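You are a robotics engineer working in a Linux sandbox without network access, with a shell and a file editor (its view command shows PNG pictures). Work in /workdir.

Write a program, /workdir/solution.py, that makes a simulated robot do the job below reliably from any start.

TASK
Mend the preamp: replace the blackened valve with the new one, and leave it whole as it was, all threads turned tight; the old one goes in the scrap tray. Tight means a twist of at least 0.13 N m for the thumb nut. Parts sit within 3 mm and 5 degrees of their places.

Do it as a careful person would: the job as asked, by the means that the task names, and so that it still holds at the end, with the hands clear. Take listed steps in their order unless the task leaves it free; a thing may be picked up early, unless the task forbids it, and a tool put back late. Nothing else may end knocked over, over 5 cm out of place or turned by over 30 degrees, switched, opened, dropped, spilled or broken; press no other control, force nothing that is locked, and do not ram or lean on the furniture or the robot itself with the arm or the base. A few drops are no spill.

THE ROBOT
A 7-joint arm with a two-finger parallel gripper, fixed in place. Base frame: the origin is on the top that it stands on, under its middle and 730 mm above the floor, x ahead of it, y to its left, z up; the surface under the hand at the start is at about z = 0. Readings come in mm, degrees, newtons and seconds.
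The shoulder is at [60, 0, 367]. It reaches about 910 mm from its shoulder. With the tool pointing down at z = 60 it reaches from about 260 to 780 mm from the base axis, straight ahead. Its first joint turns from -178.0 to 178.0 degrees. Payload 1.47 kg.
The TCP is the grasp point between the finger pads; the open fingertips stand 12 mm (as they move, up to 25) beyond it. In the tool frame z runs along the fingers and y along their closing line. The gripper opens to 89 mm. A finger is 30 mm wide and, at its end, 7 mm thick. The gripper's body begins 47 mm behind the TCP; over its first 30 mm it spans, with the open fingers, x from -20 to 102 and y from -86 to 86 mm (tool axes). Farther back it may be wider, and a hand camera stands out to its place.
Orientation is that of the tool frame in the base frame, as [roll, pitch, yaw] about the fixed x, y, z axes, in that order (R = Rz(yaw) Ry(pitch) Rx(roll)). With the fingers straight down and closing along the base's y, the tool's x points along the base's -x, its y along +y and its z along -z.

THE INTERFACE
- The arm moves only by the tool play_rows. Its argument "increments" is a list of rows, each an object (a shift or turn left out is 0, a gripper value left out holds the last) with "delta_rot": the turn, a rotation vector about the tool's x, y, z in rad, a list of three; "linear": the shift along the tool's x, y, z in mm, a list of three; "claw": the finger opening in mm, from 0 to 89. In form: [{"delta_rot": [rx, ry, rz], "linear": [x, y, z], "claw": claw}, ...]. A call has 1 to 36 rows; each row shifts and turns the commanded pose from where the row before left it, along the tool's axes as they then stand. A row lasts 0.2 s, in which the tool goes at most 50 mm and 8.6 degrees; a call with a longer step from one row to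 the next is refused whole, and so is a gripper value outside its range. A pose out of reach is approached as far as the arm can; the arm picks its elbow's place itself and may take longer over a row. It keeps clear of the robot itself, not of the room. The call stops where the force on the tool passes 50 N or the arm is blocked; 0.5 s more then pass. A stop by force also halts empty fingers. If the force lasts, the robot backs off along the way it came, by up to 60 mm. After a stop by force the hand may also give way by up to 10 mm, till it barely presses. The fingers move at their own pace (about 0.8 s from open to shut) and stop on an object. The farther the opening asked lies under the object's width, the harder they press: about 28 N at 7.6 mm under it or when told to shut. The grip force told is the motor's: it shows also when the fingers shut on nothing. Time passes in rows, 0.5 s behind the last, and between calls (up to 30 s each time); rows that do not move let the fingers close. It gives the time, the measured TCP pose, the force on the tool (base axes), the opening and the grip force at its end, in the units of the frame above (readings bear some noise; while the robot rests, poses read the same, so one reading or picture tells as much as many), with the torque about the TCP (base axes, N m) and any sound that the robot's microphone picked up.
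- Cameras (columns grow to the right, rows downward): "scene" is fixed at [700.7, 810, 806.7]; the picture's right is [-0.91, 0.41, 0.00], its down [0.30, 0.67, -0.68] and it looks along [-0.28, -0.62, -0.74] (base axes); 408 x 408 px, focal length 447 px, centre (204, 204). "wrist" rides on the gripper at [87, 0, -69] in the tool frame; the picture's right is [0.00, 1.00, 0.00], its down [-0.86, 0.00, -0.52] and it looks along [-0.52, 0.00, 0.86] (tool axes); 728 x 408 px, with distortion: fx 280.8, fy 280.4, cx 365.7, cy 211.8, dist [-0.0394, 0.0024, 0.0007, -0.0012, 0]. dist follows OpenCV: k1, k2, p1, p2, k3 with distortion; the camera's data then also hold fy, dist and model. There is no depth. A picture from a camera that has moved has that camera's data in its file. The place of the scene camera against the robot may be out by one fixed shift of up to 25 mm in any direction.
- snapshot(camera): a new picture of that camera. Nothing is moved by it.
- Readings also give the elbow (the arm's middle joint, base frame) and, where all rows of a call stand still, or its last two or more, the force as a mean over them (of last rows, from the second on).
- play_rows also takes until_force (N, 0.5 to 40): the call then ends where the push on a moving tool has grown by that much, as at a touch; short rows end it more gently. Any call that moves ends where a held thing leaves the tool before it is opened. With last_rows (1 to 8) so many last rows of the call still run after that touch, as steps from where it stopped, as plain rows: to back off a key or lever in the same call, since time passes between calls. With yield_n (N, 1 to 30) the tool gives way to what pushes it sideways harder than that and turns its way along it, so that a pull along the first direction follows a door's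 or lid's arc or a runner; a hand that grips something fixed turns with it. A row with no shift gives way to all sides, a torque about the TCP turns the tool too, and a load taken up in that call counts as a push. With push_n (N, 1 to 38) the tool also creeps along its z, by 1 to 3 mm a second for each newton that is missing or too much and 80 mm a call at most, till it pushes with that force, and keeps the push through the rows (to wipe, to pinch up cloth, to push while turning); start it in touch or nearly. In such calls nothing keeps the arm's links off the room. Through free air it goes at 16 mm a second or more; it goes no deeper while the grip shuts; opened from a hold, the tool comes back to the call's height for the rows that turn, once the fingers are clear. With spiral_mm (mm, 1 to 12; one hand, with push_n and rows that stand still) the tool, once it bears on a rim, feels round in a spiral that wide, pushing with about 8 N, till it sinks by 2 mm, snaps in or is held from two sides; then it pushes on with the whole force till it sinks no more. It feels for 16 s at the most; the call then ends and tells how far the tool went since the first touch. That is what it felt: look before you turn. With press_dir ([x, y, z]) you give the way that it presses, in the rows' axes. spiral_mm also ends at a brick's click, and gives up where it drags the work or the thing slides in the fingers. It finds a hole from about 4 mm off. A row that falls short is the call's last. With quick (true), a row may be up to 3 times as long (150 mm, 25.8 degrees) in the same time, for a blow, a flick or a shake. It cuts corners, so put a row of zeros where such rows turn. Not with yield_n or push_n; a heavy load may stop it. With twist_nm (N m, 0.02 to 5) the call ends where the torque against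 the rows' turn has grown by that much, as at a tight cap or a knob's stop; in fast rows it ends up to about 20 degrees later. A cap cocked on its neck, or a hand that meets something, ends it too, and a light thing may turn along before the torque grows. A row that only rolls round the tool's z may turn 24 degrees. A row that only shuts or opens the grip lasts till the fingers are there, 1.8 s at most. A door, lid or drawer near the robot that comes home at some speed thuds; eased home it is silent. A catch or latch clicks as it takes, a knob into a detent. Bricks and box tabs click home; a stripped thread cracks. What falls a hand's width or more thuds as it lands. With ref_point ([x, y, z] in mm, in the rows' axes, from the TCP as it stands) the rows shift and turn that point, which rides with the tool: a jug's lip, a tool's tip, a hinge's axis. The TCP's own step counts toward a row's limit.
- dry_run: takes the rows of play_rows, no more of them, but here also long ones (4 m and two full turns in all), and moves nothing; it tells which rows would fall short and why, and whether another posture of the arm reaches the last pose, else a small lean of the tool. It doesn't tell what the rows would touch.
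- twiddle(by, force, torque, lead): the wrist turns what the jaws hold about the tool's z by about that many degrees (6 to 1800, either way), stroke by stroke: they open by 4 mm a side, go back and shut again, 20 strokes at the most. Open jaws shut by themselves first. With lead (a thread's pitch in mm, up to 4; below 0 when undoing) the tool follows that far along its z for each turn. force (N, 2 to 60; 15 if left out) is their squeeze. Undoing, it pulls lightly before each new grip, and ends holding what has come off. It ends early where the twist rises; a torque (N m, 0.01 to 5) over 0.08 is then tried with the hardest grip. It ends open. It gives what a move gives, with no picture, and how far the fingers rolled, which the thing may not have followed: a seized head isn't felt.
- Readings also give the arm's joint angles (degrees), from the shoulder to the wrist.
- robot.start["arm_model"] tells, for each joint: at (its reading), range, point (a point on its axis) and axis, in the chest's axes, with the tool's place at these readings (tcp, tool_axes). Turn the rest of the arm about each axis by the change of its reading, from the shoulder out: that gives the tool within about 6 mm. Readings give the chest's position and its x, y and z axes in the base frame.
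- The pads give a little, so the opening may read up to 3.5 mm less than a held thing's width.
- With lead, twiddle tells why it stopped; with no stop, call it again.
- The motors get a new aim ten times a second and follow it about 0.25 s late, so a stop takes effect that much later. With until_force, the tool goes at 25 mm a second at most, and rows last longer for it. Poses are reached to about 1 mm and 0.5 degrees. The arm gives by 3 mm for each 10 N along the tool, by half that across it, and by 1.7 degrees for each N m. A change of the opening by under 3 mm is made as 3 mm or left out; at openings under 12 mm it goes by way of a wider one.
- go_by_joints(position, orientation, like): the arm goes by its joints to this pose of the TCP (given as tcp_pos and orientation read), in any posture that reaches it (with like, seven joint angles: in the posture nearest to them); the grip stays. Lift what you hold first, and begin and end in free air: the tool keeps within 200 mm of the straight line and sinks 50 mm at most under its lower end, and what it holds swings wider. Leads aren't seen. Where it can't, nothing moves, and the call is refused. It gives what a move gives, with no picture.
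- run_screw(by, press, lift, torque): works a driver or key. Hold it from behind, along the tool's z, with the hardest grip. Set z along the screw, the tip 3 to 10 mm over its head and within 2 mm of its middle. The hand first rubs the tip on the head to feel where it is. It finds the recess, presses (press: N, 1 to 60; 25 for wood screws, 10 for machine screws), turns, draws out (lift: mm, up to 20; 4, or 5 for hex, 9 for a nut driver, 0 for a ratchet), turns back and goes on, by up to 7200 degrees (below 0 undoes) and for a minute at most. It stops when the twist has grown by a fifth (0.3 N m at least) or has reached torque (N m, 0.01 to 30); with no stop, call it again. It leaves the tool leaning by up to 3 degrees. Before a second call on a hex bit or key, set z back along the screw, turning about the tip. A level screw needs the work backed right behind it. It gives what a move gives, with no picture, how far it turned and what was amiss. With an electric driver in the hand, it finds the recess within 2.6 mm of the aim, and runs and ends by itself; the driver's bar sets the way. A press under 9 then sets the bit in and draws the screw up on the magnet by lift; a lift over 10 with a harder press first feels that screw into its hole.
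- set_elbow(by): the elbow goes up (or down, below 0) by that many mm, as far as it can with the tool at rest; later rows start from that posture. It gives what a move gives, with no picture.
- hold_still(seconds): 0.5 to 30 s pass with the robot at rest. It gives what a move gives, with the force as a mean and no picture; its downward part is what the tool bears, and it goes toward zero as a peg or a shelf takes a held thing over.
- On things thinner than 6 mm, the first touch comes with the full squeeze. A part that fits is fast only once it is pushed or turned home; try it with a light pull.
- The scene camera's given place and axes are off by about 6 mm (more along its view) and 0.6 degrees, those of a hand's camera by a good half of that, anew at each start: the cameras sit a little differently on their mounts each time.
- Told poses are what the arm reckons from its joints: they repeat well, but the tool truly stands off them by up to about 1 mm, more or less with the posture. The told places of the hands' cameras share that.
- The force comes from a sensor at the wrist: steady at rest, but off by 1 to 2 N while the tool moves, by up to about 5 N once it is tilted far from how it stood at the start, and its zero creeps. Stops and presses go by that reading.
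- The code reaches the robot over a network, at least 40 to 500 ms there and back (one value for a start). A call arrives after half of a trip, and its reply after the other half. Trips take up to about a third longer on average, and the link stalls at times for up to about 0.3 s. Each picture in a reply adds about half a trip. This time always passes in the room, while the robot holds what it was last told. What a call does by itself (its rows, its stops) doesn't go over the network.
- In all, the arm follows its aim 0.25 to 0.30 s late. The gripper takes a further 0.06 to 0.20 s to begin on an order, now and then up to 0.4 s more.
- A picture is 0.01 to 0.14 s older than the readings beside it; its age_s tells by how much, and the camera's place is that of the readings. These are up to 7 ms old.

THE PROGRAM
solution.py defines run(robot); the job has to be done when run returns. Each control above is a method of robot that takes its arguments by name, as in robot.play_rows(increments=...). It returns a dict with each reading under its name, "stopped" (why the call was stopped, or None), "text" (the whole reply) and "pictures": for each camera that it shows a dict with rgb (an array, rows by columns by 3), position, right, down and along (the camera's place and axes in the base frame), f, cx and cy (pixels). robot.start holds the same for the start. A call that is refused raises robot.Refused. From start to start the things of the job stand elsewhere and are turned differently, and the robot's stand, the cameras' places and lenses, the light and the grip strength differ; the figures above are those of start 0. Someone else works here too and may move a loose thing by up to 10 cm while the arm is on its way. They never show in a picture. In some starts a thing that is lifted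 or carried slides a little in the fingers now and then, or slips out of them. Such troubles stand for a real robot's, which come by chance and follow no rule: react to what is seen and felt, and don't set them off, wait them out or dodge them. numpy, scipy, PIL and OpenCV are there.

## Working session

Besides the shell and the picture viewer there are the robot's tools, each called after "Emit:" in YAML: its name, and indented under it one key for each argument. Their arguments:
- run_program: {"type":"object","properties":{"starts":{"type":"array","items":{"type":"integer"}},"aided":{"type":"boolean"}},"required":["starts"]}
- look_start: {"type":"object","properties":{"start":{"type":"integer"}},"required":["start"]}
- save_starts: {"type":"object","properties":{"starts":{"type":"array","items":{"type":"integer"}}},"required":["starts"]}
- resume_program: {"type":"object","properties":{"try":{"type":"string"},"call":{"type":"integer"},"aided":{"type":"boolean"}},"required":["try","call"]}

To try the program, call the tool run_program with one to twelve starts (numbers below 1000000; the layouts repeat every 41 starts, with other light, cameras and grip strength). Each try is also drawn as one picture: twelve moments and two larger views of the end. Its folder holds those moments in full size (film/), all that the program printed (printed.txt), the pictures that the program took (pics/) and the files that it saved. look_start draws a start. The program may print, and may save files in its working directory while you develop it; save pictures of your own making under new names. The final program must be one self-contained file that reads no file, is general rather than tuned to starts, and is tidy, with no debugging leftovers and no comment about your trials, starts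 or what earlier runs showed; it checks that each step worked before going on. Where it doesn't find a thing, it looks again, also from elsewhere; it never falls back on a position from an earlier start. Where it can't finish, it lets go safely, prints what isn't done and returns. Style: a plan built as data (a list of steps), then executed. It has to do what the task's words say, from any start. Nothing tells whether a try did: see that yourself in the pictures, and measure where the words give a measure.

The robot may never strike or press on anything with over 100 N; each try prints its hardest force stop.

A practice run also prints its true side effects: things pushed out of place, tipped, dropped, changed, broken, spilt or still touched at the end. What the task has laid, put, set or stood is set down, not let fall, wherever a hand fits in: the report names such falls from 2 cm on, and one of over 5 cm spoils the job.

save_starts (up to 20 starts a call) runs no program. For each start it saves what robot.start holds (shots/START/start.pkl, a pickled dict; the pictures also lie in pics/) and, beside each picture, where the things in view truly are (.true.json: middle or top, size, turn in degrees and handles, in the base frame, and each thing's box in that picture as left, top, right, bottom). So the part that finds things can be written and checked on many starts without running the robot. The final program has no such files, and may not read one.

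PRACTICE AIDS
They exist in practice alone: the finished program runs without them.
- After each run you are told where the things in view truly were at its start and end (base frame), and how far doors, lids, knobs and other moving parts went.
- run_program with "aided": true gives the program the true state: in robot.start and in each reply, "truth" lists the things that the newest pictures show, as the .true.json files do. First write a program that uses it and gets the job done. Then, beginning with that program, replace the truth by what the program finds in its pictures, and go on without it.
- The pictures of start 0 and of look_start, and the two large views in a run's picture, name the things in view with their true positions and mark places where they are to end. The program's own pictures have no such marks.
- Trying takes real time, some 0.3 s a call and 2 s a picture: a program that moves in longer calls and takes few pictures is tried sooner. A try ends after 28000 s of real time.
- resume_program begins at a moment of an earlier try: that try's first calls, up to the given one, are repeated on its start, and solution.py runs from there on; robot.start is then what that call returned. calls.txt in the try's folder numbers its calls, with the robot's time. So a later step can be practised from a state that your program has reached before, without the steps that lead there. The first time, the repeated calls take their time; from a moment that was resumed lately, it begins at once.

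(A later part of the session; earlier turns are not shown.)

```bash
cd /workdir && dev/push 041 | grep 'start30\|start33'; dev/tr 041 33 '== fit the new valve' 130 200
```

```text
041_start30 | s0.4 s1.1 P14:5.3(M-15,a-0.3) P19:7.3(M-17,a-0.3) P24:8.0(M-11,a-0.4) P29:7.8(M-9,a-0.2) P30:7.6(M-3,a-0.4) | s1.2 P14:6.1(M-12,a-0.3) P19:7.8(M-14,a-0.2) P24:7.7(M-19,a-0.2) P29:8.2(M-6,a-0.2) P30:8.4(M-5,a0.0) | s0.0 s0.1 s0.2
041_start33 | s1.3 P14:7.0(M7,a0.1) P19:7.6(M-2,a0.2) P24:8.1(M-2,a0.1) P29:8.6(M-3,a-0.1) P30:9.5(M-2,a-0.2) | s-0.1 s0.0 s0.2 s-0.2 s0.1 s0.0 s0.0 s0.0 s0.0 s0.0 s0.1 s-0.1 s0.1 s0.2 | s1.4 P14:7.1(M-5,a-0.2) P19:11.9(M1,a-0.2)*
== fit the new valve 9
#207 look
 best(1) 100 match 0.80 moved [ 1.63 -1.77 0.04] [3.72 0.5 0. ]
 search [(0.95,[675,405]),(0.76,[691,388]),(0.49,[664,375])]
 search [(0.77,[673,400]),(0.74,[687,386]),(0.6,[564,380]),(0.42,[620,268]),(0.41,[648,273])]
 best(1) 100 match 0.90 moved [-2.12 -2.57 0.06] [3.12 0.58 0. ]
 seen new valve True [672.53 402.43 15.06] -52.95 
#209 348.90 touch<touch<travel uf10 [692.0,364.0,74.9] az -48.70 q7 76 F [0.2,0.1,0.1] Mz -0.01 gap 43.20 
#211 look
 best(1) 100 match 0.84 moved [-0.22 0.03 0.29] [-0.83 -0.35 -0. ]
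 search [(0.97,[666,410]),(0.66,[679,392])]
 search [(0.63,[802,534]),(0.6,[706,353]),(0.54,[777,499]),(0.52,[816,500]),(0.52,[766,527])]
 best(25) 100 match 0.93 moved [ 5.86 -7.54 0.05] [ 3.26 -0.5 -0. ]
 seen new valve True [672.28 402.67 15.05] -53.09 
#212 351.40 come_down<close_on<pick_up [693.5,365.1,64.9] az -50.30 q7 78 F [-0.3,0.1,0.3] Mz -0.01 gap 43.20 
#213 353.80 touch<touch<come_down uf6 [697.0,368.5,31.2] az -50.40 q7 78 F [0.2,0.1,0.1] Mz -0.01 gap 43.20 
#214 355.00 grip<shut_on<close_on [696.9,368.4,31.0] az -50.40 q7 78 F [0.4,0.2,0.2] Mz 0.00 gap 27.60 
 hold [-42.1 -0. 16.21] [-77.18 79.97 -77.37]
#215 356.20 pick_up<seize<fetch [697.4,368.8,40.6] az -50.40 q7 78 F [0.2,0.2,-0.4] Mz -0.02 gap 27.60 
#216 357.00 pick_up<seize<fetch [689.8,362.8,72.0] az -50.40 q7 78 F [-0.5,0.2,-1.9] Mz -0.02 gap 27.60 
#219 369.50 touch<touch<travel uf10 [391.6,234.6,77.5] az 105.20 q7 -76 F [-0.2,0.1,-0.3] Mz -0.01 gap 27.60 
#221 look
#222 373.00 touch<touch<set_down uf5 [391.2,234.5,42.0] az 105.20 q7 -76 F [0.1,-0.1,-0.4] Mz -0.01 gap 27.60 
#223 375.00 touch<touch<set_down uf3.0 [391.7,234.7,32.3] az 105.20 q7 -76 F [0.4,-0.1,0.5] Mz 0.00 gap 27.60 STOP touch@7
#224 375.80 release<set_down<put_aside [391.7,234.8,32.3] az 105.20 q7 -76 F [0.3,0.0,0.3] Mz 0.01 gap 27.60 
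#225 377.00 grip<release<set_down [391.6,234.8,32.2] az 105.20 q7 -76 F [0.2,0.3,0.2] Mz 0.00 gap 43.20 
#226 378.40 release<set_down<put_aside [391.9,232.8,77.5] az 105.20 q7 -75 F [0.0,0.3,0.1] Mz -0.02 gap 43.20 
#229 390.70 touch<touch<travel uf10 [381.8,280.6,54.9] az -74.20 q7 158 F [-0.1,0.1,0.2] Mz 0.03 gap 43.20 
#231 look
 best(1) 100 match 0.34 moved [-2.8 0.68 -0.03] [-0.42 -0.16 -0. ]
 search [(0.88,[404,195]),(0.54,[391,218]),(0.42,[520,102]),(0.41,[500,85]),(0.38,[548,110])]
 search [(0.73,[385,303]),(0.73,[389,248]),(0.68,[486,328]),(0.55,[395,215]),(0.54,[463,322])]
 best(1) 100 match 0.85 moved [-3.98 1.08 -0.09] [-6.62 -0.02 -0. ]
 seen new valve True [400.2 196. 14.91] 113.12 
#232 392.90 come_down<close_on<pick_up [378.8,270.3,48.2] az -73.50 q7 159 F [0.0,0.2,0.1] Mz 0.00 gap 43.20 
#233 395.30 touch<touch<come_down uf6 [386.0,244.8,29.4] az -73.40 q7 160 F [0.0,0.2,0.2] Mz 0.01 gap 43.20 
#234 397.10 grip<shut_on<close_on [386.2,245.0,29.3] az -73.40 q7 160 F [-0.1,0.1,0.3] Mz 0.03 gap 27.60 
 hold [17.44 0. 49.99] [-179.67 36.72 0.54]
#235 398.10 pick_up<fetch<stand_up [386.3,244.8,38.8] az -73.40 q7 159 F [-0.1,0.1,-0.3] Mz 0.00 gap 27.60 
#236 399.00 pick_up<fetch<stand_up [375.7,280.2,55.1] az -73.30 q7 158 F [-0.2,-0.3,-0.5] Mz 0.03 gap 27.60 
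#238 look
 fit 100 match 0.88 moved [-0.36 0.01 -0.19] [-0.22 -0. -0.2 ]
 grasp [17.22 0.35 50.02] [-179.74 36.72 0.8 ] vs home
#240 404.30 swing<swing<travel [322.3,239.3,151.6] az -61.00 q7 98 F [0.0,0.2,-0.4] Mz 0.00 gap 27.60 
#241 406.10 swing<swing<travel [385.8,219.9,179.9] az -59.50 q7 42 F [0.3,0.4,-0.3] Mz 0.03 gap 27.60 
#242 409.80 touch<touch<travel uf10 [386.3,220.4,107.2] az -59.50 q7 33 F [0.2,0.2,-0.3] Mz 0.02 gap 27.60 
#244 look
#245 413.30 touch<touch<set_down uf5 [386.3,220.7,71.1] az -59.40 q7 28 F [0.7,0.1,-0.3] Mz 0.04 gap 27.60 
#246 415.10 touch<touch<set_down uf3.0 [387.4,220.5,63.6] az -59.50 q7 28 F [0.4,0.1,0.1] Mz 0.02 gap 27.60 STOP touch@6
#247 415.90 release<set_down<put_aside [387.3,220.5,63.6] az -59.40 q7 28 F [0.5,0.3,0.2] Mz 0.03 gap 27.60 
#248 417.10 grip<release<set_down [387.2,220.4,64.6] az -59.40 q7 28 F [0.5,0.2,0.1] Mz 0.03 gap 43.20 
#249 418.40 release<set_down<put_aside [399.5,196.7,99.8] az -59.50 q7 31 F [0.4,0.2,-0.2] Mz 0.03 gap 43.20 
#252 424.50 touch<touch<travel uf10 [379.4,234.6,110.8] az 36.40 q7 4 F [0.1,0.1,0.3] Mz -0.01 gap 43.20 
#254 look
 best(1) 100 match 0.81 moved [-0.09 -0.66 0.03] [ 0. -0. 0.]
 search [(0.56,[383,244]),(0.54,[427,312]),(0.51,[445,339]),(0.49,[455,313]),(0.49,[405,328])]
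 search [(0.88,[413,317]),(0.85,[441,317]),(0.79,[383,237]),(0.4,[478,91]),(0.33,[301,378])]
 best(15) 100 match 0.30 moved [ 0.75 -8.17 0.01] [0. 0. 0.]
 seen new valve True [378.75 233.77 12.03] -60.16 
 stripe None None []
#257 432.90 touch<touch<travel uf10 [379.1,234.3,111.3] az 111.20 q7 -71 F [0.2,0.1,0.2] Mz -0.01 gap 43.20 
#259 look
 best(1) 100 match 0.83 moved [ 1.9 -0.73 0.07] [ 0. 0. -0.]
 search [(0.62,[372,246]),(0.45,[374,300])]
 search [(0.92,[382,317]),(0.85,[470,345]),(0.83,[426,330]),(0.79,[379,235]),(0.74,[401,335])]
 best(15) 100 match 0.40 moved [ 1.71 -8.62 0.02] [-0. 0. -0.]
 seen new valve True [380.66 233.04 12.07] -60.16 
 stripe None None []
#262 441.30 touch<touch<travel uf10 [380.8,233.4,110.7] az -173.80 q7 -145 F [0.1,0.3,0.0] Mz 0.00 gap 43.20 
#264 look
 best(1) 100 match 0.84 moved [0.35 1.69 0.22] [-0. 0. -0.]
 search [(0.63,[367,247]),(0.52,[421,293]),(0.48,[368,294]),(0.47,[520,101]),(0.43,[375,213])]
 search [(0.84,[378,299]),(0.82,[375,235]),(0.73,[408,312]),(0.7,[363,286]),(0.42,[418,100])]
 best(6) 100 match 0.85 moved [ 5.75 -0.21 0.2 ] [-0. 0. -0.]
 seen new valve True [380.91 234.83 12.2 ] -60.16 
 stripe -28.34 -88.50 []
#267 449.10 touch<touch<travel uf10 [379.3,234.6,110.9] az 141.50 q7 -100 F [0.1,0.1,0.4] Mz 0.00 gap 43.20 
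#269 look
 best(1) 100 match 0.84 moved [ 2.33 -0.76 0.26] [-0. 0. -0.]
 search [(0.65,[371,244]),(0.45,[527,114]),(0.36,[501,95])]
 search [(0.91,[377,316]),(0.84,[433,331]),(0.84,[411,318]),(0.83,[461,338]),(0.76,[379,235])]
 best(15) 100 match 0.38 moved [-0.07 -5.53 -0.01] [ 0. -0. -0.]
 seen new valve True [381.18 233.68 12.26] -88.50 
#270 451.40 come_down<close_on<pick_up [381.0,233.6,99.1] az 141.40 q7 -99 F [0.1,0.3,0.2] Mz -0.02 gap 43.20 
#271 453.80 touch<touch<come_down uf6 [382.0,233.8,65.7] az 141.50 q7 -96 F [0.2,0.0,0.1] Mz 0.00 gap 43.20 
#272 455.00 grip<shut_on<close_on [381.9,233.6,65.8] az 141.40 q7 -96 F [0.1,0.0,0.6] Mz 0.00 gap 27.60 
 hold [ 0.61 -0. 53.54] [ 180. -0. -130.1]
#273 456.20 pick_up<fetch<fit_new_valve [381.5,233.5,75.8] az 141.50 q7 -97 F [0.0,0.1,-0.4] Mz -0.01 gap 27.60 
#274 457.00 pick_up<fetch<fit_new_valve [381.2,233.4,110.5] az 141.40 q7 -100 F [0.3,0.4,-0.4] Mz 0.00 gap 27.60 
#276 look
 fit 100 match 0.95 moved [-1.31 0.99 2.12] [-0.01 0. -0. ]
 grasp [ 2.26 -0.04 51.42] [ 179.99 -0. -130.1 ] vs home
 stripe 0.70 -87.80 []
#279 466.70 touch<touch<travel uf10 [622.7,212.8,125.1] az 46.20 q7 -26 F [0.0,0.1,-0.4] Mz -0.01 gap 27.60 
#281 look
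 fit 100 match 0.87 moved [-0.77 -0.71 -2.07] [-0.07 -0.09 0. ]
 grasp [ 1.21 -0.11 53.49] [ 179.92 0.09 -130.1 ] vs home
 best(1) 236 match 0.92 moved [-0.56 0.29 0.63] [ 0.04 0. -0.11]
 seen preamp True [653.64 212.13 0.63] 175.94 
#282 469.10 line_up<fit_new_valve [624.3,212.0,111.6] az 45.70 q7 -25 F [0.2,0.2,-0.2] Mz 0.00 gap 27.60 
#283 471.40 touch<touch<line_up uf3.0 [625.1,212.2,101.6] az 45.70 q7 -25 F [0.2,0.1,0.3] Mz -0.01 gap 27.60 STOP touch@8
#285 look
 fit 100 match 0.60 moved [ 0.4 0.22 -0. ] [-0.01 -0.02 0. ]
 best(4) 100 match 0.46 moved [-0.3 -0.59 0. ] [-0. -0. -0.]
 grasp [ 1.65 0.02 52.97] [ 179.91 0.11 -130.1 ] vs home [-2.68 0.79 12. ]
#286 473.40 line_up<fit_new_valve [624.6,212.1,104.3] az 45.70 q7 -25 F [0.4,0.2,-0.6] Mz -0.01 gap 27.60 
#287 474.20 settle<sink<fit_new_valve [622.4,212.8,104.3] az 45.70 q7 -25 F [0.4,0.3,-0.2] Mz 0.00 gap 27.60 
#288 475.90 touch<touch<sink uf4 [622.9,213.3,100.3] az 45.70 q7 -25 F [-0.1,-0.1,0.9] Mz 0.02 gap 27.60 STOP touch@5
#289 477.40 press<push_home<fit_new_valve {'push_n': 14,'yield_n': 2} [624.1,214.4,94.6] az 45.80 q7 -25 F [-2.6,0.2,11.6] Mz 0.07 gap 27.60 
#290 478.20 press<push_home<fit_new_valve [623.6,214.0,94.8] az 46.00 q7 -26 F [3.1,1.4,2.4] Mz 0.01 gap 27.60 
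#291 479.00 press<push_home<fit_new_valve [623.7,213.9,94.8] az 46.00 q7 -26 F [2.6,1.4,1.3] Mz 0.01 gap 27.60 
#292 480.60 press<push_home<fit_new_valve {'push_n': 19,'yield_n': 2} [625.6,215.1,94.0] az 45.90 q7 -26 F [-2.8,-0.6,17.6] Mz -0.02 gap 27.60 
#293 481.40 press<push_home<fit_new_valve [624.6,214.7,94.3] az 45.90 q7 -26 F [3.6,1.7,4.5] Mz -0.02 gap 27.60 
#294 482.20 press<push_home<fit_new_valve [624.3,214.4,94.4] az 45.90 q7 -25 F [4.1,1.2,3.2] Mz -0.02 gap 27.60 
#295 483.00 press<push_home<fit_new_valve [624.3,214.2,94.4] az 45.90 q7 -25 F [3.6,1.1,0.9] Mz -0.01 gap 27.60 
#296 483.80 press<push_home<fit_new_valve [624.6,214.4,94.5] az 45.80 q7 -25 F [2.3,0.3,1.8] Mz -0.01 gap 27.60 
#297 485.40 press<push_home<fit_new_valve {'push_n': 24,'yield_n': 2} [626.0,215.2,93.5] az 45.80 q7 -25 F [-1.1,-0.8,21.8] Mz -0.02 gap 27.60 
#298 486.20 press<push_home<fit_new_valve [624.3,213.4,94.2] az 45.70 q7 -25 F [4.5,1.1,6.1] Mz -0.02 gap 27.60 
#299 487.00 press<push_home<fit_new_valve [624.1,213.2,94.2] az 45.70 q7 -25 F [4.3,0.3,3.5] Mz -0.02 gap 27.60 
#300 487.80 press<push_home<fit_new_valve [624.1,213.1,94.3] az 45.70 q7 -25 F [4.1,0.8,1.1] Mz -0.03 gap 27.60 
#301 488.60 press<push_home<fit_new_valve [624.4,213.2,94.4] az 45.70 q7 -25 F [3.0,0.0,2.0] Mz -0.03 gap 27.60 
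#302 490.20 press<push_home<fit_new_valve {'push_n': 29,'yield_n': 2} [626.5,215.3,93.0] az 45.60 q7 -25 F [-2.0,-0.6,26.5] Mz -0.03 gap 27.60 
#303 491.00 press<push_home<fit_new_valve [624.4,213.4,93.4] az 45.50 q7 -25 F [4.8,1.3,7.6] Mz -0.05 gap 27.60 
#304 491.80 press<push_home<fit_new_valve [623.9,212.8,93.5] az 45.50 q7 -25 F [5.0,0.8,3.5] Mz -0.05 gap 27.60 
#305 492.60 press<push_home<fit_new_valve [623.9,212.7,93.5] az 45.50 q7 -25 F [4.4,0.7,2.6] Mz -0.05 gap 27.60 
#306 493.40 press<push_home<fit_new_valve [624.1,212.7,93.5] az 45.50 q7 -25 F [3.3,0.1,2.3] Mz -0.04 gap 27.60 
#307 495.00 press<push_home<fit_new_valve {'push_n': 30,'yield_n': 2} [626.7,214.7,92.1] az 45.50 q7 -25 F [-3.6,-1.3,27.8] Mz -0.02 gap 27.60 
#308 495.80 press<push_home<fit_new_valve [624.2,212.8,92.7] az 45.40 q7 -25 F [5.1,0.8,8.7] Mz -0.06 gap 27.60 
#309 496.60 press<push_home<fit_new_valve [623.8,211.8,93.0] az 45.60 q7 -25 F [4.9,0.4,4.3] Mz -0.15 gap 27.60 
#310 497.40 press<push_home<fit_new_valve [623.7,211.4,93.1] az 45.60 q7 -25 F [4.6,0.9,1.4] Mz -0.13 gap 27.60 
```

```bash
cd /workdir && cat src/30_hand.py
```

```text
# ------------------------------------------------------------------- handling

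HOVER, CRUISE = 45.0, 230.0
AROUND = np.arange(0, 360, 15.0)

# Rounds of views over the bench: bearing from the mat's, radius, lean and height.
SURVEYS = (((25, 420, 30, 390), (5, 570, 20, 390), (-15, 420, 30, 390), (5, 380, 5, 390)),
           ((-10, 640, 25, 330), (25, 640, 25, 330), (45, 430, 15, 390), (-35, 430, 15, 390)))


def grips_from_above(height, azimuths):
    return [(0.0, Pose(UP * height, downward(angle))) for angle in azimuths]


def low_grips(part, stations, azimuths, leans, rolls):
    """Grips, at some stations along a low part's x, with which the hand just clears the bench."""
    hands = np.vstack([hand_skin(gap) for gap in (part.width, part.opening)])
    grips = []
    for station, angle, lean, roll in product(stations, azimuths, leans, rolls):
        axes = turn("z", angle) @ turn("x", roll) @ downward(0, lean)
        pose = Pose(vec(station, 0, 0) - axes @ vec(-6 * np.sign(lean), 0, 15), axes)
        skew = 0 if part.posture is NUT_FLAT else wrap(2 * angle) / 2
        cost = (skew / 25) ** 2 + (roll / 12) ** 2 + ((station - stations[0]) / 35) ** 2 + abs(lean - leans[0]) / 60
        grips.append((cost, pose.raised(2.5 - pose(hands)[:, 2].min())))
    return grips


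class Handler:
    """Looking, travelling, picking up and setting down."""

    def __init__(self, robot):
        self.arm, self.bench = Arm(robot), Bench()
        self.chain = self.arm.chain
        self.headed_for, self.shunned = self.arm.aim, []
        self.bearing = self.mat_bearing(View(robot.start["pictures"]["scene"]))

    # Looking

    def look(self):
        view = self.arm.look()
        if self.bench.held:
            view.blinds.append((self.bench.held.model, view.tool @ self.bench.grasp))
        return view

    def mat_bearing(self, view):
        """The bearing of the cutting mat, round which the job lies; None if the view doesn't show it."""
        points = view.at_height(np.argwhere(green_pixels(view))[:, ::-1], 0.0)
        points = points[self.chain.radius(points) < 950]
        return self.chain.bearing(np.median(points, 0)) if len(points) > 1000 else None

    def view_from_above(self, bearing, radius, lean, height):
        pose = Pose(self.chain.foot + heading(bearing) * radius + UP * height, downward(bearing, lean))
        self.arm.swing(pose, self.chain.solve([pose])[0][0])
        return self.look()

    def survey(self):
        """Find all loose things and map the bench, from as many places as that takes."""
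        arm, bench = self.arm, self.bench
        arm.go(self.chain.overhead(arm.aim, 330), claw=None if bench.held else 0)
        start = self.chain.bearing(arm.aim.p)
        for offset in (0, -60, 60, -120, 120):
            if self.bearing is None:
                self.bearing = self.mat_bearing(self.view_from_above(np.clip(start + offset, -170, 170), 430, 30, 390))
        if self.bearing is None:
            raise Failed("the cutting mat is not to be seen")
        span = np.arange(-1000, 1000, 6)
        spots = grid(span, span, 0)
        spots = spots[(np.abs(self.chain.radius(spots) - 570) < 380) &
                      (unit(spots - self.chain.foot) @ heading(self.bearing + 5) > 0.25)]
        views, unseen = [], bench.loose()
        for places in SURVEYS:
            views += [self.view_from_above(self.bearing + offset, *place) for offset, *place in places]
            bench.wood = wood_hues(views)
            if bench.wood is None:
                continue
            sight = Sight(views, bench.wood)
            unseen = [part for part in unseen if not (part.pose and bench.confirm(part, sight, spots))]
            if bench.tray not in unseen:
                bench.note_scrapped(sight)
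            if all([self.hunt(part, sight, spots) for part in bench.loose() if part.missed]):
                bench.ground = Ground(sight, bench.things(), bench.ground)
                return
        self.bearing = None if bench.wood is None else self.bearing
        raise Failed("can't find the " + ", the ".join(part.name for part in bench.loose() if part.missed))

    def hunt(self, part, sight, spots):
        """Find a missing part by its colours; one that may have fallen, by close looks at its likely places."""
        bench, last = self.bench, (part.pose, part.posture)
        if not (part.width and bench.ground):
            return bench.spot(part, sight, spots)
        likely = [(place @ posture.offset, posture)
                  for posture, place in bench.sightings(part, part.postures, sight, spots)[:3]]
        for (part.pose, part.posture), sides in zip([last, *likely], (5, 2, 2, 2)):
            if self.look_around(part, sides):
                return True
        part.pose, part.posture = last
        return False

    def look_around(self, part, sides):
        """Look closely, from some sides, round the place where a part is thought to be; tell whether it is there."""
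        centre = part.pose.p * (1, 1, 0) + UP * DECK
        poses = [Pose(centre, downward(self.chain.bearing(centre) + angle, lean)).backed(CRUISE - 20)
                 for angle, lean in ((0, 0), (90, 15), (-90, 15), (150, 0), (-150, 0), (0, 30), (180, 30))]
        for index in np.flatnonzero(self.rate(poses, self.arm.gap, self.load(), way=0 * UP) < np.inf)[:sides]:
            self.travel(poses[index])
            if self.bench.confirm(part, Sight([self.look()], self.bench.wood)):
                return True
        return False

    def confirm(self, part, view):
        if not self.bench.confirm(part, Sight([view], self.bench.wood)):
            part.missed = True
            raise Failed(f"the {part.name} isn't where it was")

    def inspect(self, part):
        """Look down on a loose part, past whatever is held, bring its pose up to date and return the sight."""
        arm, bench = self.arm, self.bench
        skin = part.pose(part.model.skin(20))
        turns = list(product(np.arange(-150, 181, 30), (0, 25)))
        poses = [Pose(part.pose(part.model.middle), downward(azimuth(arm.aim.R[:, 0]) + angle, lean)).backed(CRUISE - 20)
                 for angle, lean in turns]
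        hidden = [sum(model.hides(other.local(pose(arm.camera.p)), other.local(skin)).mean()
                      for model, other in bench.things([part, bench.tray])) for pose in poses]
        costs = self.rate(poses, arm.gap, self.load(), way=0 * UP) + np.abs(turns) @ (0.002, 0.015) + 3 * vec(*hidden)
        self.travel(poses[costs.argmin()])
        view = self.look()
        self.confirm(part, view)
        return Sight([view], bench.wood)

    def check_grasp(self, view, height=None):
        """Bring the held part's place in the jaws up to date, at the height that it is felt to have; it may slide."""
        bench, axes = self.bench, view.tool.R
        held, slides, slack = view.tool @ bench.grasp, (0, 4, -4, 8, -8), IN_JAWS
        if height is not None:
            held, slack = held.raised(height - held.p[2]), slack * (1, 1, 0.01, 1, 1, 1)
        pose, match = fit([view], bench.held.model, held, slack, axes=axes)
        if match < 0.85:
            shifts = sorted(product(slides, (0,), slides if height is None else (0,)), key=np.linalg.norm)[1:]
            slid = best_fit([view], bench.held.model, [held.shifted(axes @ shift) for shift in shifts], slack, axes)
            pose, match = slid if slid[1] > match + 0.1 else (pose, match)
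        if match < 0.45:
            raise Failed(f"the {bench.held.name} doesn't sit well in the jaws")
        bench.grasp = view.tool.inv() @ pose

    def check_held(self):
        """Make sure that what should be in the jaws still is."""
        part = self.bench.held
        if part and (self.arm.gap < part.width - 6 or self.arm.lost):
            part.lay(self.arm.pose @ self.bench.grasp)
            part.missed, self.bench.held = True, None
            raise Failed(f"the {part.name} slipped out of the jaws")

    # Travelling

    def clearance(self, poses, gap, load=None, but=()):
        """For each tool pose, how far the hand and its load (points in the tool frame) are from obstacles."""
        hand = hand_skin(gap)
        skin = hand if load is None else np.vstack([hand, load])
        points = np.array([pose(skin) for pose in poses])
        gaps = [self.bench.distance(points, but), 10 * points[:, :len(hand), 2]]
        rims = np.vstack([pose(model.rims) for model, pose in self.bench.things(but)] + [-1000 * UP])
        rims = np.array([pose.local(rims) for pose in poses])
        return np.hstack(gaps + [solid.distance(rims) for solid in hand_bulk(gap)]).min(1)

    def rate(self, poses, gap, load=None, but=(), way=None):
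        """What it costs to come down to each tool pose: much near obstacles and limits, endless beyond them."""
        joints, ease = self.chain.solve(poses)
        costs, able = np.full(len(poses), np.inf), np.flatnonzero(ease > 0.08)
        if len(able):
            near = [poses[i] for i in able]
            hover = [pose.backed(HOVER) if way is None else pose.shifted(way) for pose in near]
            high = [self.chain.overhead(pose, CRUISE) for pose in hover]
            between = [Pose((a.p + b.p) / 2, a.R) for a, b in zip(hover, high)]
            room = np.min([self.clearance(stage, gap, load, but) for stage in (near, hover, between, high)], 0)
            ease = np.min([ease[able], self.chain.solve(hover)[1], self.chain.solve(high)[1]], 0)
            cost = 3 * np.maximum(1 - room / 22, 0) ** 2 + 3 * np.maximum(1 - ease / 0.6, 0) ** 2
            cost += np.abs(joints[able] - self.arm.joints).max(1) / 1000
            for bad in self.shunned:
                cost += [2 * (np.linalg.norm(pose.p - bad.p) < 40 and np.linalg.norm(pose.R - bad.R) < 0.4) for pose in hover]
            costs[able] = np.where((room > 2.4) & (ease > 0.08), cost, np.inf)
        return costs

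    def load(self):
        return self.bench.grasp(self.bench.held.model.skin(15)) if self.bench.held else None

    def travel(self, goal, claw=None):
        """Go to a pose by way of a height at which nothing is in the way."""
        arm, chain = self.arm, self.chain
        self.headed_for, gap = goal, max(arm.gap, claw or 0)
        for height in (CRUISE - 50, CRUISE, 310, 390):
            start, end = chain.overhead(arm.aim, height), chain.overhead(goal, height)
            first = chain.descend(start.p[None], start.R[None], arm.joints[None])[0][0]
            last = chain.solve([end])[0][0]
            places, axes, _ = chain.forward(np.linspace(first, last, 24))
            if self.clearance(list(map(Pose, places, axes)), gap, self.load()).min() > 30:
                break
        if start.p[2] > arm.aim.p[2]:
            self.go(start)
        try:
            arm.swing(end, last)
        finally:
            self.check_held()
        if claw and abs(claw - arm.gap) > 2:
            arm.grip(claw)
        if np.linalg.norm(goal.p - end.p) > 0 and self.touch(goal, force=10, step=5):
            raise Failed("the hand met something on its way down")

    def go(self, *goals, **options):
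        try:
            self.arm.go(*goals, **options)
        finally:
            self.check_held()

    def touch(self, goal, force=3.0, step=2.0):
        touched = self.arm.touch(goal, force, step)
        self.check_held()
        return touched

    # Picking up

    def approach(self, part, grips, also=0, limit=np.inf):
        """Hover over the best of some grips on a part, and return it; None if none of them will do.

        grips are (cost, tool pose) in the part's level frame, or in its home if it is fitted.
        The part is looked at from there, and followed if it isn't where it was.
        """
        bench = self.bench
        watched = bench.preamp if part.fitted else part

        def frame_now():
            return bench.home(part) if part.fitted else part.place

        for _ in range(4):
            before, posture = frame_now(), part.posture
            poses = [before @ grip for _, grip in grips]
            costs = np.array([cost for cost, _ in grips]) + self.rate(poses, part.opening, but=[watched]) + also
            if costs.min() >= limit:
                return None
            grip = grips[costs.argmin()][1]
            self.travel((before @ grip).backed(HOVER), claw=part.opening)
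            self.confirm(watched, self.look())
            after = frame_now()
            if part.posture is not posture:
                raise Failed(f"the {part.name} doesn't lie as it did")
            if np.linalg.norm(after.p - before.p) < 12 and abs(wrap(after.yaw - before.yaw)) < 10:
                return after @ grip
        raise Failed(f"the {part.name} keeps moving")

    def come_down(self, part, grip):
        """Go from a hover to the grip on a part."""
        self.go(grip.backed(HOVER - 12))
        if self.touch(grip, force=6, step=4):
            self.go(grip.backed(HOVER))
            raise Failed(f"the fingers met something at the {part.name}")

    def shut_on(self, part):
        self.arm.grip(0)
        if not -5 < self.arm.gap - part.width < 3.5:
            raise Failed(f"the jaws missed the {part.name}")

    def close_on(self, part, grip):
        self.come_down(part, grip)
        self.shut_on(part)

    def hold(self, part, pose):
        """Note that a part, which was at a pose, is now held, centred and squared by the jaws."""
        grasp = self.arm.pose.inv() @ pose
        axis = grasp.R[:, 2]
        waist = grasp.p + axis * ((vec(0, 0, 15) - grasp.p) @ axis)
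        square = frame(axis * (1, 0, 1), grasp.R[:, 0]) @ grasp.R.T
        self.bench.held = part
        self.bench.grasp = Pose(waist * (1, 0, 1) + square @ (grasp.p - waist), square @ grasp.R)
        self.bench.set_fitted(part, False)

    def pick_up(self, part, grips, also=0, limit=np.inf):
        """Pick up a loose part; tell whether any of the grips would do."""
        grip = self.approach(part, grips, also, limit)
        if grip is None:
            return False
        self.close_on(part, grip)
        self.hold(part, part.pose)
        self.go(grip.raised(10), step=5)
        self.go(grip.backed(HOVER))
        return True

    def seize(self, part):
        """Pick up a loose part in any way."""
        leans = (0, 18, -18, 35, -35, 50, 62)
        skews = [end + skew for end in (0, 180) for skew in range(-45, 46, 15)]
        if part.posture is NUT_FLAT:
            grips = [(cost + abs(aside) / 15, grip @ Pose(vec(aside, 0, 0)))
                     for cost, grip in low_grips(part, (0,), AROUND, leans, (0,)) for aside in (0, 9)
                     if not aside or grip.tilt > 179]
        elif part.posture is NUT_ON_EDGE:
            grips = low_grips(part, (0,), skews[1:6] + skews[8:13], (62, 56, 50), (0,))
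        elif part.posture is GUARD_FLAT:
            grips = low_grips(part, (0, 25, -25, 50, -50), (0, 180), leans, (0, 12, -12))
        elif part.posture is STANDING:
            grips = [(abs(lean) / 40, Pose(UP * 48, downward(angle, lean)).backed(18))
                     for angle, lean in product(AROUND, leans[:5])]
        else:
            grips = low_grips(part, (42,), skews, leans, (0, 10, -10, 20, -20))
        if not self.pick_up(part, grips):
            raise Failed(f"the {part.name} lies out of reach")

    def fetch(self, part, grips, also=0):
        """Pick up a loose part by one of some grips; if it lies badly for all of them, first lay it elsewhere."""
        costs = np.array([cost for cost, _ in grips]) + also
        if self.pick_up(part, grips, also, limit=costs.min() + 2):
            return
        self.seize(part)
        self.put_aside(grips[costs.argmin()][1])
        if not self.pick_up(part, grips, also):
            raise Failed(f"the {part.name} lies out of reach")

    # Setting down

    def resting(self, spot, axes, floor=0.0):
        """The tool pose with these axes at which the held part just rests on a floor, with its middle over a spot."""
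        load = self.load() @ axes.T
        middle = (load.min(0) + load.max(0)) / 2
        return Pose(vec(spot[0] - middle[0], spot[1] - middle[1], floor - load[:, 2].min()), axes)

    def free_places(self, turns):
        """Costs and tool poses, each with one of these axes, that set the held part on bare bench, the best first."""
        bench, opening = self.bench, self.bench.held.opening
        span = np.arange(-900, 900, 18)
        spots = grid(span, span, 0)
        spots = spots[(bench.ground.room_at(spots) > 20) & (np.abs(self.chain.radius(spots) - 490) < 180)]
        fingers = grid((-15, 15), (-opening / 2 - 8, opening / 2 + 8), 20)
        ways = np.linspace(self.arm.aim.p * (1, 1, 0), spots, 24)
        over_things = np.maximum(bench.distance(ways + UP * 5) < 12, 0.12).mean(0)
        carrying, places = over_things * np.linalg.norm(ways[-1] - ways[0], axis=1) / 120, []
        for axes in turns:
            over = self.resting(0 * UP, axes)
            feet = spots[:, None] + over(np.vstack([self.load()[::3], fingers])) * (1, 1, 0) + UP * 5
            room = np.minimum(bench.ground.room_at(feet), bench.distance(feet)).min(1)
            costs = 4 * np.maximum(1 - room / 40, 0) ** 2 + carrying
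            if bench.new in bench.loose():
                costs += np.maximum(1 - np.linalg.norm(feet - bench.new.pose.p, axis=2).min(1) / 130, 0)
            places += [(cost, over.shifted(spot)) for cost, spot in zip(costs[room > 6], spots[room > 6])]
        return sorted(places, key=lambda entry: entry[0])

    def best_place(self, turns, posture, next_grip):
        """The free place that is easiest to set the held part on, and to take it from by a next grip."""
        part, places, best = self.bench.held, self.free_places(turns), (np.inf, None)
        for first in range(0, len(places), 200):
            costs, poses = zip(*places[first:first + 200])
            if costs[0] + 0.4 > best[0]:
                break
            costs = costs + self.rate(poses, part.opening, self.load(), way=UP * HOVER)
            if next_grip:
                costs += self.rate([posture.place(pose @ self.bench.grasp) @ next_grip for pose in poses], part.opening)
            best = min(best, (costs.min(), poses[costs.argmin()]), key=lambda entry: entry[0])
        if np.isinf(best[0]):
            raise Failed(f"there is no room to set the {part.name} down")
        return best[1]

    def release(self):
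        """Let go of the held part where it rests, and draw back from it."""
        arm, bench = self.arm, self.bench
        self.go(arm.aim.raised(0.5))
        part, bench.held = bench.held, None
        part.lay(arm.pose @ bench.grasp)
        arm.grip(part.opening)
        arm.go(arm.aim.backed(HOVER), step=15)

    def set_down(self, goal):
        """Lower the held part from above a tool pose till it rests, and let go of it."""
        if self.touch(goal.raised(9), force=5, step=5) or not self.touch(goal.raised(-9)):
            self.go(goal.raised(HOVER))
            raise Failed(f"the {self.bench.held.name} doesn't come to rest where it should")
        self.release()

    def put_aside(self, next_grip=None):
        """Set whatever is held on the bare bench, if need be where a next grip on it is easy."""
        bench, part = self.bench, self.bench.held
        if not part:
            return
        posture, axes = part.postures[0], bench.grasp.R.T
        if part.posture is NUT_ON_EDGE:
            axes = downward(0)  # Gripped at a slant, it then leans so little that it settles on its face.
        elif STANDING in part.postures:
            if -bench.grasp.R[2, 2] > np.cos(np.radians(45)):
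                posture = STANDING
            else:
                axes = frame(vec(1, 0, 0), UP) @ frame(bench.grasp.R[:, 2], -UP).T
        goal = self.best_place([turn("z", angle) @ axes for angle in AROUND], posture, next_grip)
        self.travel(goal.raised(HOVER))
        like, seen = Sight([self.look()], bench.wood).each(BENCH, goal(self.load()) * (1, 1, 0))
        if (seen - like).sum() > 0.4 * seen.sum() + 3:
            raise Failed(f"the place for the {part.name} isn't free")
        self.set_down(goal)
```

```bash
cd /workdir && cat dev/push; grep -n 'press<\|roll<push\|== \|grasp \|stripe\|touch<touch<sink\|touch<touch<line_up' runs/041_start30/trace.txt | sed -n '/fit the new valve/,/put the guard/p' | sed -e 's/stopped in row \([0-9]*\): the force on the tool changed.*/touch@\1/' -e 's/, /,/g' -e 's/  */ /g' -e 's/press<push_home<fit_new_valve/P/' | cut -c1-170
```

```text
#!/usr/bin/env python3
import sys,re,glob
for d in sorted(sum((glob.glob(f'/workdir/runs/{a}_start*') for a in sys.argv[1:]),[])):
    try: L=open(d+'/trace.txt').read().split('== fit the new valve')[1].split('\n==')[0].split('\n')
    except Exception: continue
    o=[];rim=None
    for l in L:
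        m=re.search(r'\[([-\d.]+), ([-\d.]+), ([-\d.]+)\] az ([-\d.]+).*F \[([-\d.]+), ([-\d.]+), ([-\d.]+)\] Mz ([-\d.]+)',l)
        if not m: continue
        z=float(m[3]);fz=float(m[7]);az=float(m[4])
        if 'touch<line_up' in l: rim=z; az0=az; o.append('|')
        elif rim is None: continue
        elif 'touch<sink' in l: o.append(f's{rim-z:.1f}')
        elif 'push_n' in l: o.append(f"P{re.search(r'push_n.: (.[0-9]?)',l)[1]}:{rim-z:.1f}(M{float(m[8])*100:.0f},a{az-az0:.1f}){'*' if 'snap' in l else ''}")
        elif 'snap' in l: o.append(f'*{rim-z:.1f}')
    print(d.split('/')[-1],' '.join(o)[:230])
226:== fit the new valve 10
276: grasp [18.56 0.25 48.23] [-179.76 37.42 0.36] vs home
287:#249 426.90 travel<find_stripe<fit_new_valve [569.6,311.9,179.7] az -44.70 q7 51 F [1.9,-1.7,1.2] Mz -0.01 gap 43.20 
288:#250 428.80 swing<travel<find_stripe [541.0,341.7,179.8] az 35.30 q7 1 F [0.5,0.3,0.1] Mz -0.02 gap 43.20 
296: stripe None None []
297:#254 434.70 travel<find_stripe<fit_new_valve [540.2,341.5,179.6] az 35.40 q7 1 F [0.7,0.4,-0.1] Mz 0.00 gap 43.20 
298:#255 437.00 swing<travel<find_stripe [539.4,341.4,179.9] az 110.40 q7 -74 F [0.3,0.2,0.0] Mz -0.02 gap 43.20 
306: stripe None None []
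307:#259 443.30 travel<find_stripe<fit_new_valve [538.6,341.9,180.1] az 110.30 q7 -74 F [0.8,0.4,0.2] Mz -0.02 gap 43.20 
308:#260 445.60 swing<travel<find_stripe [540.1,341.9,180.0] az -174.60 q7 -149 F [0.1,0.3,-0.1] Mz -0.02 gap 43.20 
316: stripe -1.64 -46.41 []
317:#264 451.90 travel<find_stripe<fit_new_valve [540.1,341.1,180.5] az -174.70 q7 -148 F [0.7,0.3,0.3] Mz -0.01 gap 43.20 
318:#265 458.60 swing<travel<find_stripe [540.7,341.8,179.9] az -119.40 q7 154 F [0.4,0.1,-0.1] Mz -0.01 gap 43.20 
326: stripe -5.25 -50.02 []
344: grasp [ 1.35 -0.05 52.62] [ 180. -0.02 -130.18] vs home
345: stripe 2.17 -47.85 []
351: grasp [ 1.68 0.03 52.18] [ 179.91 0.07 -130.18] vs home
355:#287 499.70 touch<touch<line_up {'until_force': 3.0} [387.4,172.9,102.3] az 74.60 q7 -47 F [0.6,0.2,0.8] Mz 0.00 gap 27.60 STOP touch@7
359: grasp [ 0.93 0.16 53.92] [ 179.89 0.11 -130.18] vs home [-1.28 2.34 12. ]
362:#292 504.10 touch<touch<sink {'until_force': 4} [384.8,174.0,101.9] az 74.60 q7 -47 F [0.3,0.4,-0.5] Mz -0.01 gap 27.60 STOP touch@4
366: grasp [ 0.54 -0. 53.62] [ 179.83 0.17 -130.18] vs home [-0.15 -0.36 12. ]
369:#297 508.70 touch<touch<sink {'until_force': 4} [385.4,173.8,101.2] az 74.50 q7 -46 F [0.6,0.5,0.2] Mz 0.00 gap 27.60 STOP touch@5
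370:#298 510.40 P {'push_n': 14,'yield_n': 2} [385.4,174.0,97.0] az 74.30 q7 -46 F [-0.6,-0.4,9.7] Mz -0.15 gap 27.60 
371:#299 511.20 P [384.9,173.7,97.0] az 74.20 q7 -46 F [2.9,1.6,-0.6] Mz -0.18 gap 27.60 
372:#300 512.90 P {'push_n': 19,'yield_n': 2} [386.3,175.5,95.0] az 74.30 q7 -46 F [-0.1,0.6,17.7] Mz -0.17 gap 27.60 
373:#301 513.70 P [385.5,174.6,96.3] az 74.40 q7 -46 F [4.1,2.4,0.2] Mz -0.20 gap 27.60 
374:#302 514.60 P [385.7,174.7,96.4] az 74.40 q7 -46 F [3.0,1.9,1.7] Mz -0.18 gap 27.60 
375:#303 515.50 P [385.7,174.6,96.5] az 74.40 q7 -46 F [3.3,2.1,-0.5] Mz -0.19 gap 27.60 
376:#304 516.30 P [385.9,174.7,96.5] az 74.40 q7 -46 F [1.3,0.8,3.2] Mz -0.17 gap 27.60 
377:#305 518.00 P {'push_n': 24,'yield_n': 2} [387.2,176.2,94.3] az 74.20 q7 -46 F [-1.8,-0.6,23.3] Mz -0.11 gap 27.60 
378:#306 518.80 P [386.3,175.4,96.2] az 74.50 q7 -45 F [4.9,2.9,0.3] Mz -0.15 gap 27.60 
379:#307 519.70 P [386.5,175.5,96.3] az 74.40 q7 -45 F [3.5,2.0,1.8] Mz -0.14 gap 27.60 
380:#308 520.50 P [386.5,175.4,96.3] az 74.40 q7 -45 F [4.0,2.1,-0.3] Mz -0.14 gap 27.60 
381:#309 521.40 P [387.1,175.0,96.1] az 74.30 q7 -46 F [2.1,0.6,0.6] Mz -0.09 gap 27.60 
382:#310 523.00 P {'push_n': 29,'yield_n': 2} [387.7,177.0,94.5] az 74.40 q7 -46 F [-1.3,1.4,23.8] Mz -0.09 gap 27.60 
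383:#311 523.90 P [386.9,175.8,96.2] az 74.30 q7 -46 F [5.9,2.7,1.7] Mz -0.05 gap 27.60 
384:#312 524.70 P [386.9,175.8,96.2] az 74.30 q7 -46 F [5.9,1.0,1.4] Mz -0.04 gap 27.60 
385:#313 525.60 P [387.1,175.7,96.3] az 74.20 q7 -46 F [4.6,1.8,-0.1] Mz -0.05 gap 27.60 
386:#314 526.40 P [387.4,175.8,96.3] az 74.30 q7 -46 F [3.2,1.5,1.2] Mz -0.04 gap 27.60 
387:#315 528.10 P {'push_n': 30,'yield_n': 2} [388.6,176.7,94.7] az 74.20 q7 -47 F [-0.9,0.1,27.1] Mz -0.03 gap 27.60 
388:#316 528.90 P [387.4,175.0,96.4] az 74.40 q7 -46 F [7.5,1.9,1.7] Mz -0.08 gap 27.60 
389:#317 529.80 P [387.4,174.5,96.5] az 74.40 q7 -46 F [6.8,1.1,-0.1] Mz -0.08 gap 27.60 
390:#318 530.60 P [387.7,174.6,96.5] az 74.40 q7 -47 F [4.7,0.5,1.1] Mz -0.09 gap 27.60 
391:#319 531.50 P [388.1,174.3,96.4] az 74.40 q7 -47 F [3.6,0.7,2.0] Mz -0.09 gap 27.60 
398: grasp [ 1.17 0.06 52.37] [ 179.85 0.15 -130.18] vs home
402:#327 543.30 touch<touch<line_up {'until_force': 3.0} [387.5,172.9,101.8] az 74.50 q7 -46 F [0.7,0.1,0.5] Mz -0.01 gap 27.60 STOP touch@7
406: grasp [ 0.6 0.16 53.28] [ 179.84 0.13 -130.18] vs home [-1.96 1.98 12. ]
409:#332 547.80 touch<touch<sink {'until_force': 4} [385.1,173.8,100.6] az 74.50 q7 -45 F [0.5,0.2,1.0] Mz -0.03 gap 27.60 STOP touch@5
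410:#333 549.50 P {'push_n': 14,'yield_n': 2} [385.2,174.2,95.7] az 74.20 q7 -45 F [-1.3,-1.6,11.3] Mz -0.12 gap 27.60 
411:#334 550.40 P [384.9,174.1,95.9] az 74.30 q7 -45 F [2.8,1.5,-0.2] Mz -0.18 gap 27.60 
412:#335 552.00 P {'push_n': 19,'yield_n': 2} [386.2,175.1,94.0] az 74.30 q7 -45 F [-0.5,-0.7,18.7] Mz -0.14 gap 27.60 
413:#336 552.90 P [385.9,174.4,95.7] az 74.40 q7 -46 F [4.9,2.2,0.2] Mz -0.18 gap 27.60 
414:#337 553.70 P [386.2,174.5,95.8] az 74.40 q7 -46 F [3.2,1.6,1.8] Mz -0.18 gap 27.60 
415:#338 554.50 P [386.2,174.4,95.9] az 74.40 q7 -46 F [3.7,1.9,0.1] Mz -0.19 gap 27.60 
416:#339 555.40 P [386.4,174.2,95.9] az 74.40 q7 -46 F [2.1,1.0,0.9] Mz -0.19 gap 27.60 
417:#340 557.00 P {'push_n': 24,'yield_n': 2} [387.4,175.8,94.1] az 74.30 q7 -46 F [-2.6,-0.2,23.0] Mz -0.19 gap 27.60 
418:#341 557.90 P [386.3,175.0,95.9] az 74.50 q7 -45 F [5.7,2.1,0.1] Mz -0.15 gap 27.60 
419:#342 558.80 P [386.4,174.8,96.0] az 74.50 q7 -45 F [5.2,2.1,0.7] Mz -0.16 gap 27.60 
420:#343 559.60 P [386.7,174.9,96.0] az 74.50 q7 -45 F [3.0,1.4,2.0] Mz -0.16 gap 27.60 
421:#344 560.50 P [386.8,175.1,96.0] az 74.50 q7 -45 F [3.3,0.3,0.1] Mz -0.15 gap 27.60 
422:#345 562.10 P {'push_n': 29,'yield_n': 2} [387.7,176.1,93.6] az 74.30 q7 -45 F [-0.3,-0.3,24.5] Mz -0.06 gap 27.60 
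423:#346 563.00 P [387.0,174.8,95.2] az 74.60 q7 -46 F [6.3,1.9,1.3] Mz -0.14 gap 27.60 
424:#347 563.80 P [387.3,174.8,95.2] az 74.60 q7 -46 F [4.6,1.7,3.1] Mz -0.14 gap 27.60 
425:#348 564.70 P [387.3,174.9,95.6] az 74.60 q7 -45 F [5.1,0.9,-0.5] Mz -0.13 gap 27.60 
426:#349 565.50 P [387.5,174.8,95.6] az 74.60 q7 -46 F [3.4,1.0,2.2] Mz -0.13 gap 27.60 
427:#350 567.20 P {'push_n': 30,'yield_n': 2} [388.6,176.0,93.4] az 74.50 q7 -46 F [-1.2,0.2,26.3] Mz -0.05 gap 27.60 
428:#351 568.00 P [387.2,174.0,95.3] az 74.50 q7 -45 F [8.0,1.9,1.1] Mz -0.01 gap 27.60 
429:#352 568.90 P [387.5,174.0,95.3] az 74.50 q7 -45 F [5.9,1.0,2.3] Mz -0.03 gap 27.60 
430:#353 569.70 P [388.1,174.1,95.4] az 74.50 q7 -45 F [4.9,0.5,0.9] Mz -0.02 gap 27.60 
431:#354 570.60 P [388.3,174.0,95.4] az 74.50 q7 -46 F [2.9,0.8,1.9] Mz -0.03 gap 27.60 
439: grasp [ 2.09 0.16 51.16] [ 179.92 0.01 -130.17] vs home
443:#362 582.70 touch<touch<line_up {'until_force': 3.0} [387.6,172.9,101.6] az 74.70 q7 -45 F [0.6,0.4,0.6] Mz 0.00 gap 27.60 STOP touch@7
447: grasp [ 0.75 0.22 53.18] [ 179.9 -0.01 -130.17] vs home [-1.32 2.7 12. ]
450:#367 587.20 touch<touch<sink {'until_force': 4} [385.4,174.5,101.6] az 74.60 q7 -44 F [0.3,0.1,0.6] Mz -0.01 gap 27.60 STOP touch@5
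454: grasp [ 0.24 0.18 53.28] [ 179.91 -0.04 -130.17] vs home [ 0.3 0.75 12. ]
457:#372 591.70 touch<touch<sink {'until_force': 4} [385.5,175.0,101.5] az 74.70 q7 -44 F [0.2,0.2,0.5] Mz 0.00 gap 27.60 STOP touch@4
461: grasp [ 0.48 0.14 53.08] [ 179.89 -0.02 -130.17] vs home [-0.91 -0.42 12. ]
466:#377 596.10 touch<touch<sink {'until_force': 4} [385.7,174.5,101.4] az 74.70 q7 -44 F [0.3,0.2,0.5] Mz 0.00 gap 27.60 STOP touch@4
470: grasp [ 0.56 0.19 53.1 ] [ 179.87 -0.04 -130.17] vs home [-1.13 -0.02 12. ]
475:#382 600.60 touch<touch<sink {'until_force': 4} [386.0,174.7,101.5] az 74.70 q7 -44 F [0.4,0.0,0.9] Mz 0.00 gap 27.60 STOP touch@4
479: grasp [ 0.58 0.17 53.24] [ 179.86 -0.05 -130.17] vs home [-1.37 -0.25 12. ]
484:#387 605.10 touch<touch<sink {'until_force': 4} [385.6,175.2,101.6] az 74.70 q7 -44 F [0.7,0.0,0.4] Mz 0.00 gap 27.60 STOP touch@4
488: grasp [ 0.59 0.25 53.27] [ 179.85 -0.05 -130.17] vs home [-1.23 -0.86 12. ]
494:#393 610.60 touch<touch<sink {'until_force': 4} [385.0,174.5,101.4] az 74.70 q7 -44 F [0.2,0.2,0.6] Mz -0.01 gap 27.60 STOP touch@5
498: grasp [ 0.91 0.17 52.85] [ 179.83 -0.03 -130.17] vs home [-0.44 -0.86 12. ]
503:#398 615.30 touch<touch<sink {'until_force': 4} [384.2,173.0,100.2] az 74.60 q7 -44 F [0.2,0.2,0.6] Mz -0.01 gap 27.60 STOP touch@5
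504:#399 616.90 P {'push_n': 14,'yield_n': 2} [385.2,173.2,94.6] az 74.30 q7 -44 F [-1.4,-2.3,11.1] Mz -0.07 gap 27.60 
505:#400 617.80 P [384.8,172.9,94.8] az 74.30 q7 -44 F [2.5,0.9,-0.3] Mz -0.09 gap 27.60 
506:#401 619.40 P {'push_n': 19,'yield_n': 2} [385.3,173.0,89.4] az 74.50 q7 -45 F [-2.3,-1.9,17.8] Mz -0.18 gap 27.60 heard: snap
507:#402 620.30 P [384.9,172.7,89.5] az 74.30 q7 -44 F [6.2,2.7,-4.5] Mz -0.08 gap 27.60 
508:#403 621.10 P [385.3,172.7,89.5] az 74.30 q7 -45 F [1.7,2.1,2.8] Mz -0.08 gap 27.60 
509:#404 622.00 P [385.2,172.8,89.5] az 74.30 q7 -44 F [3.3,0.5,0.0] Mz -0.06 gap 27.60 
513:== put the guard back 18
```

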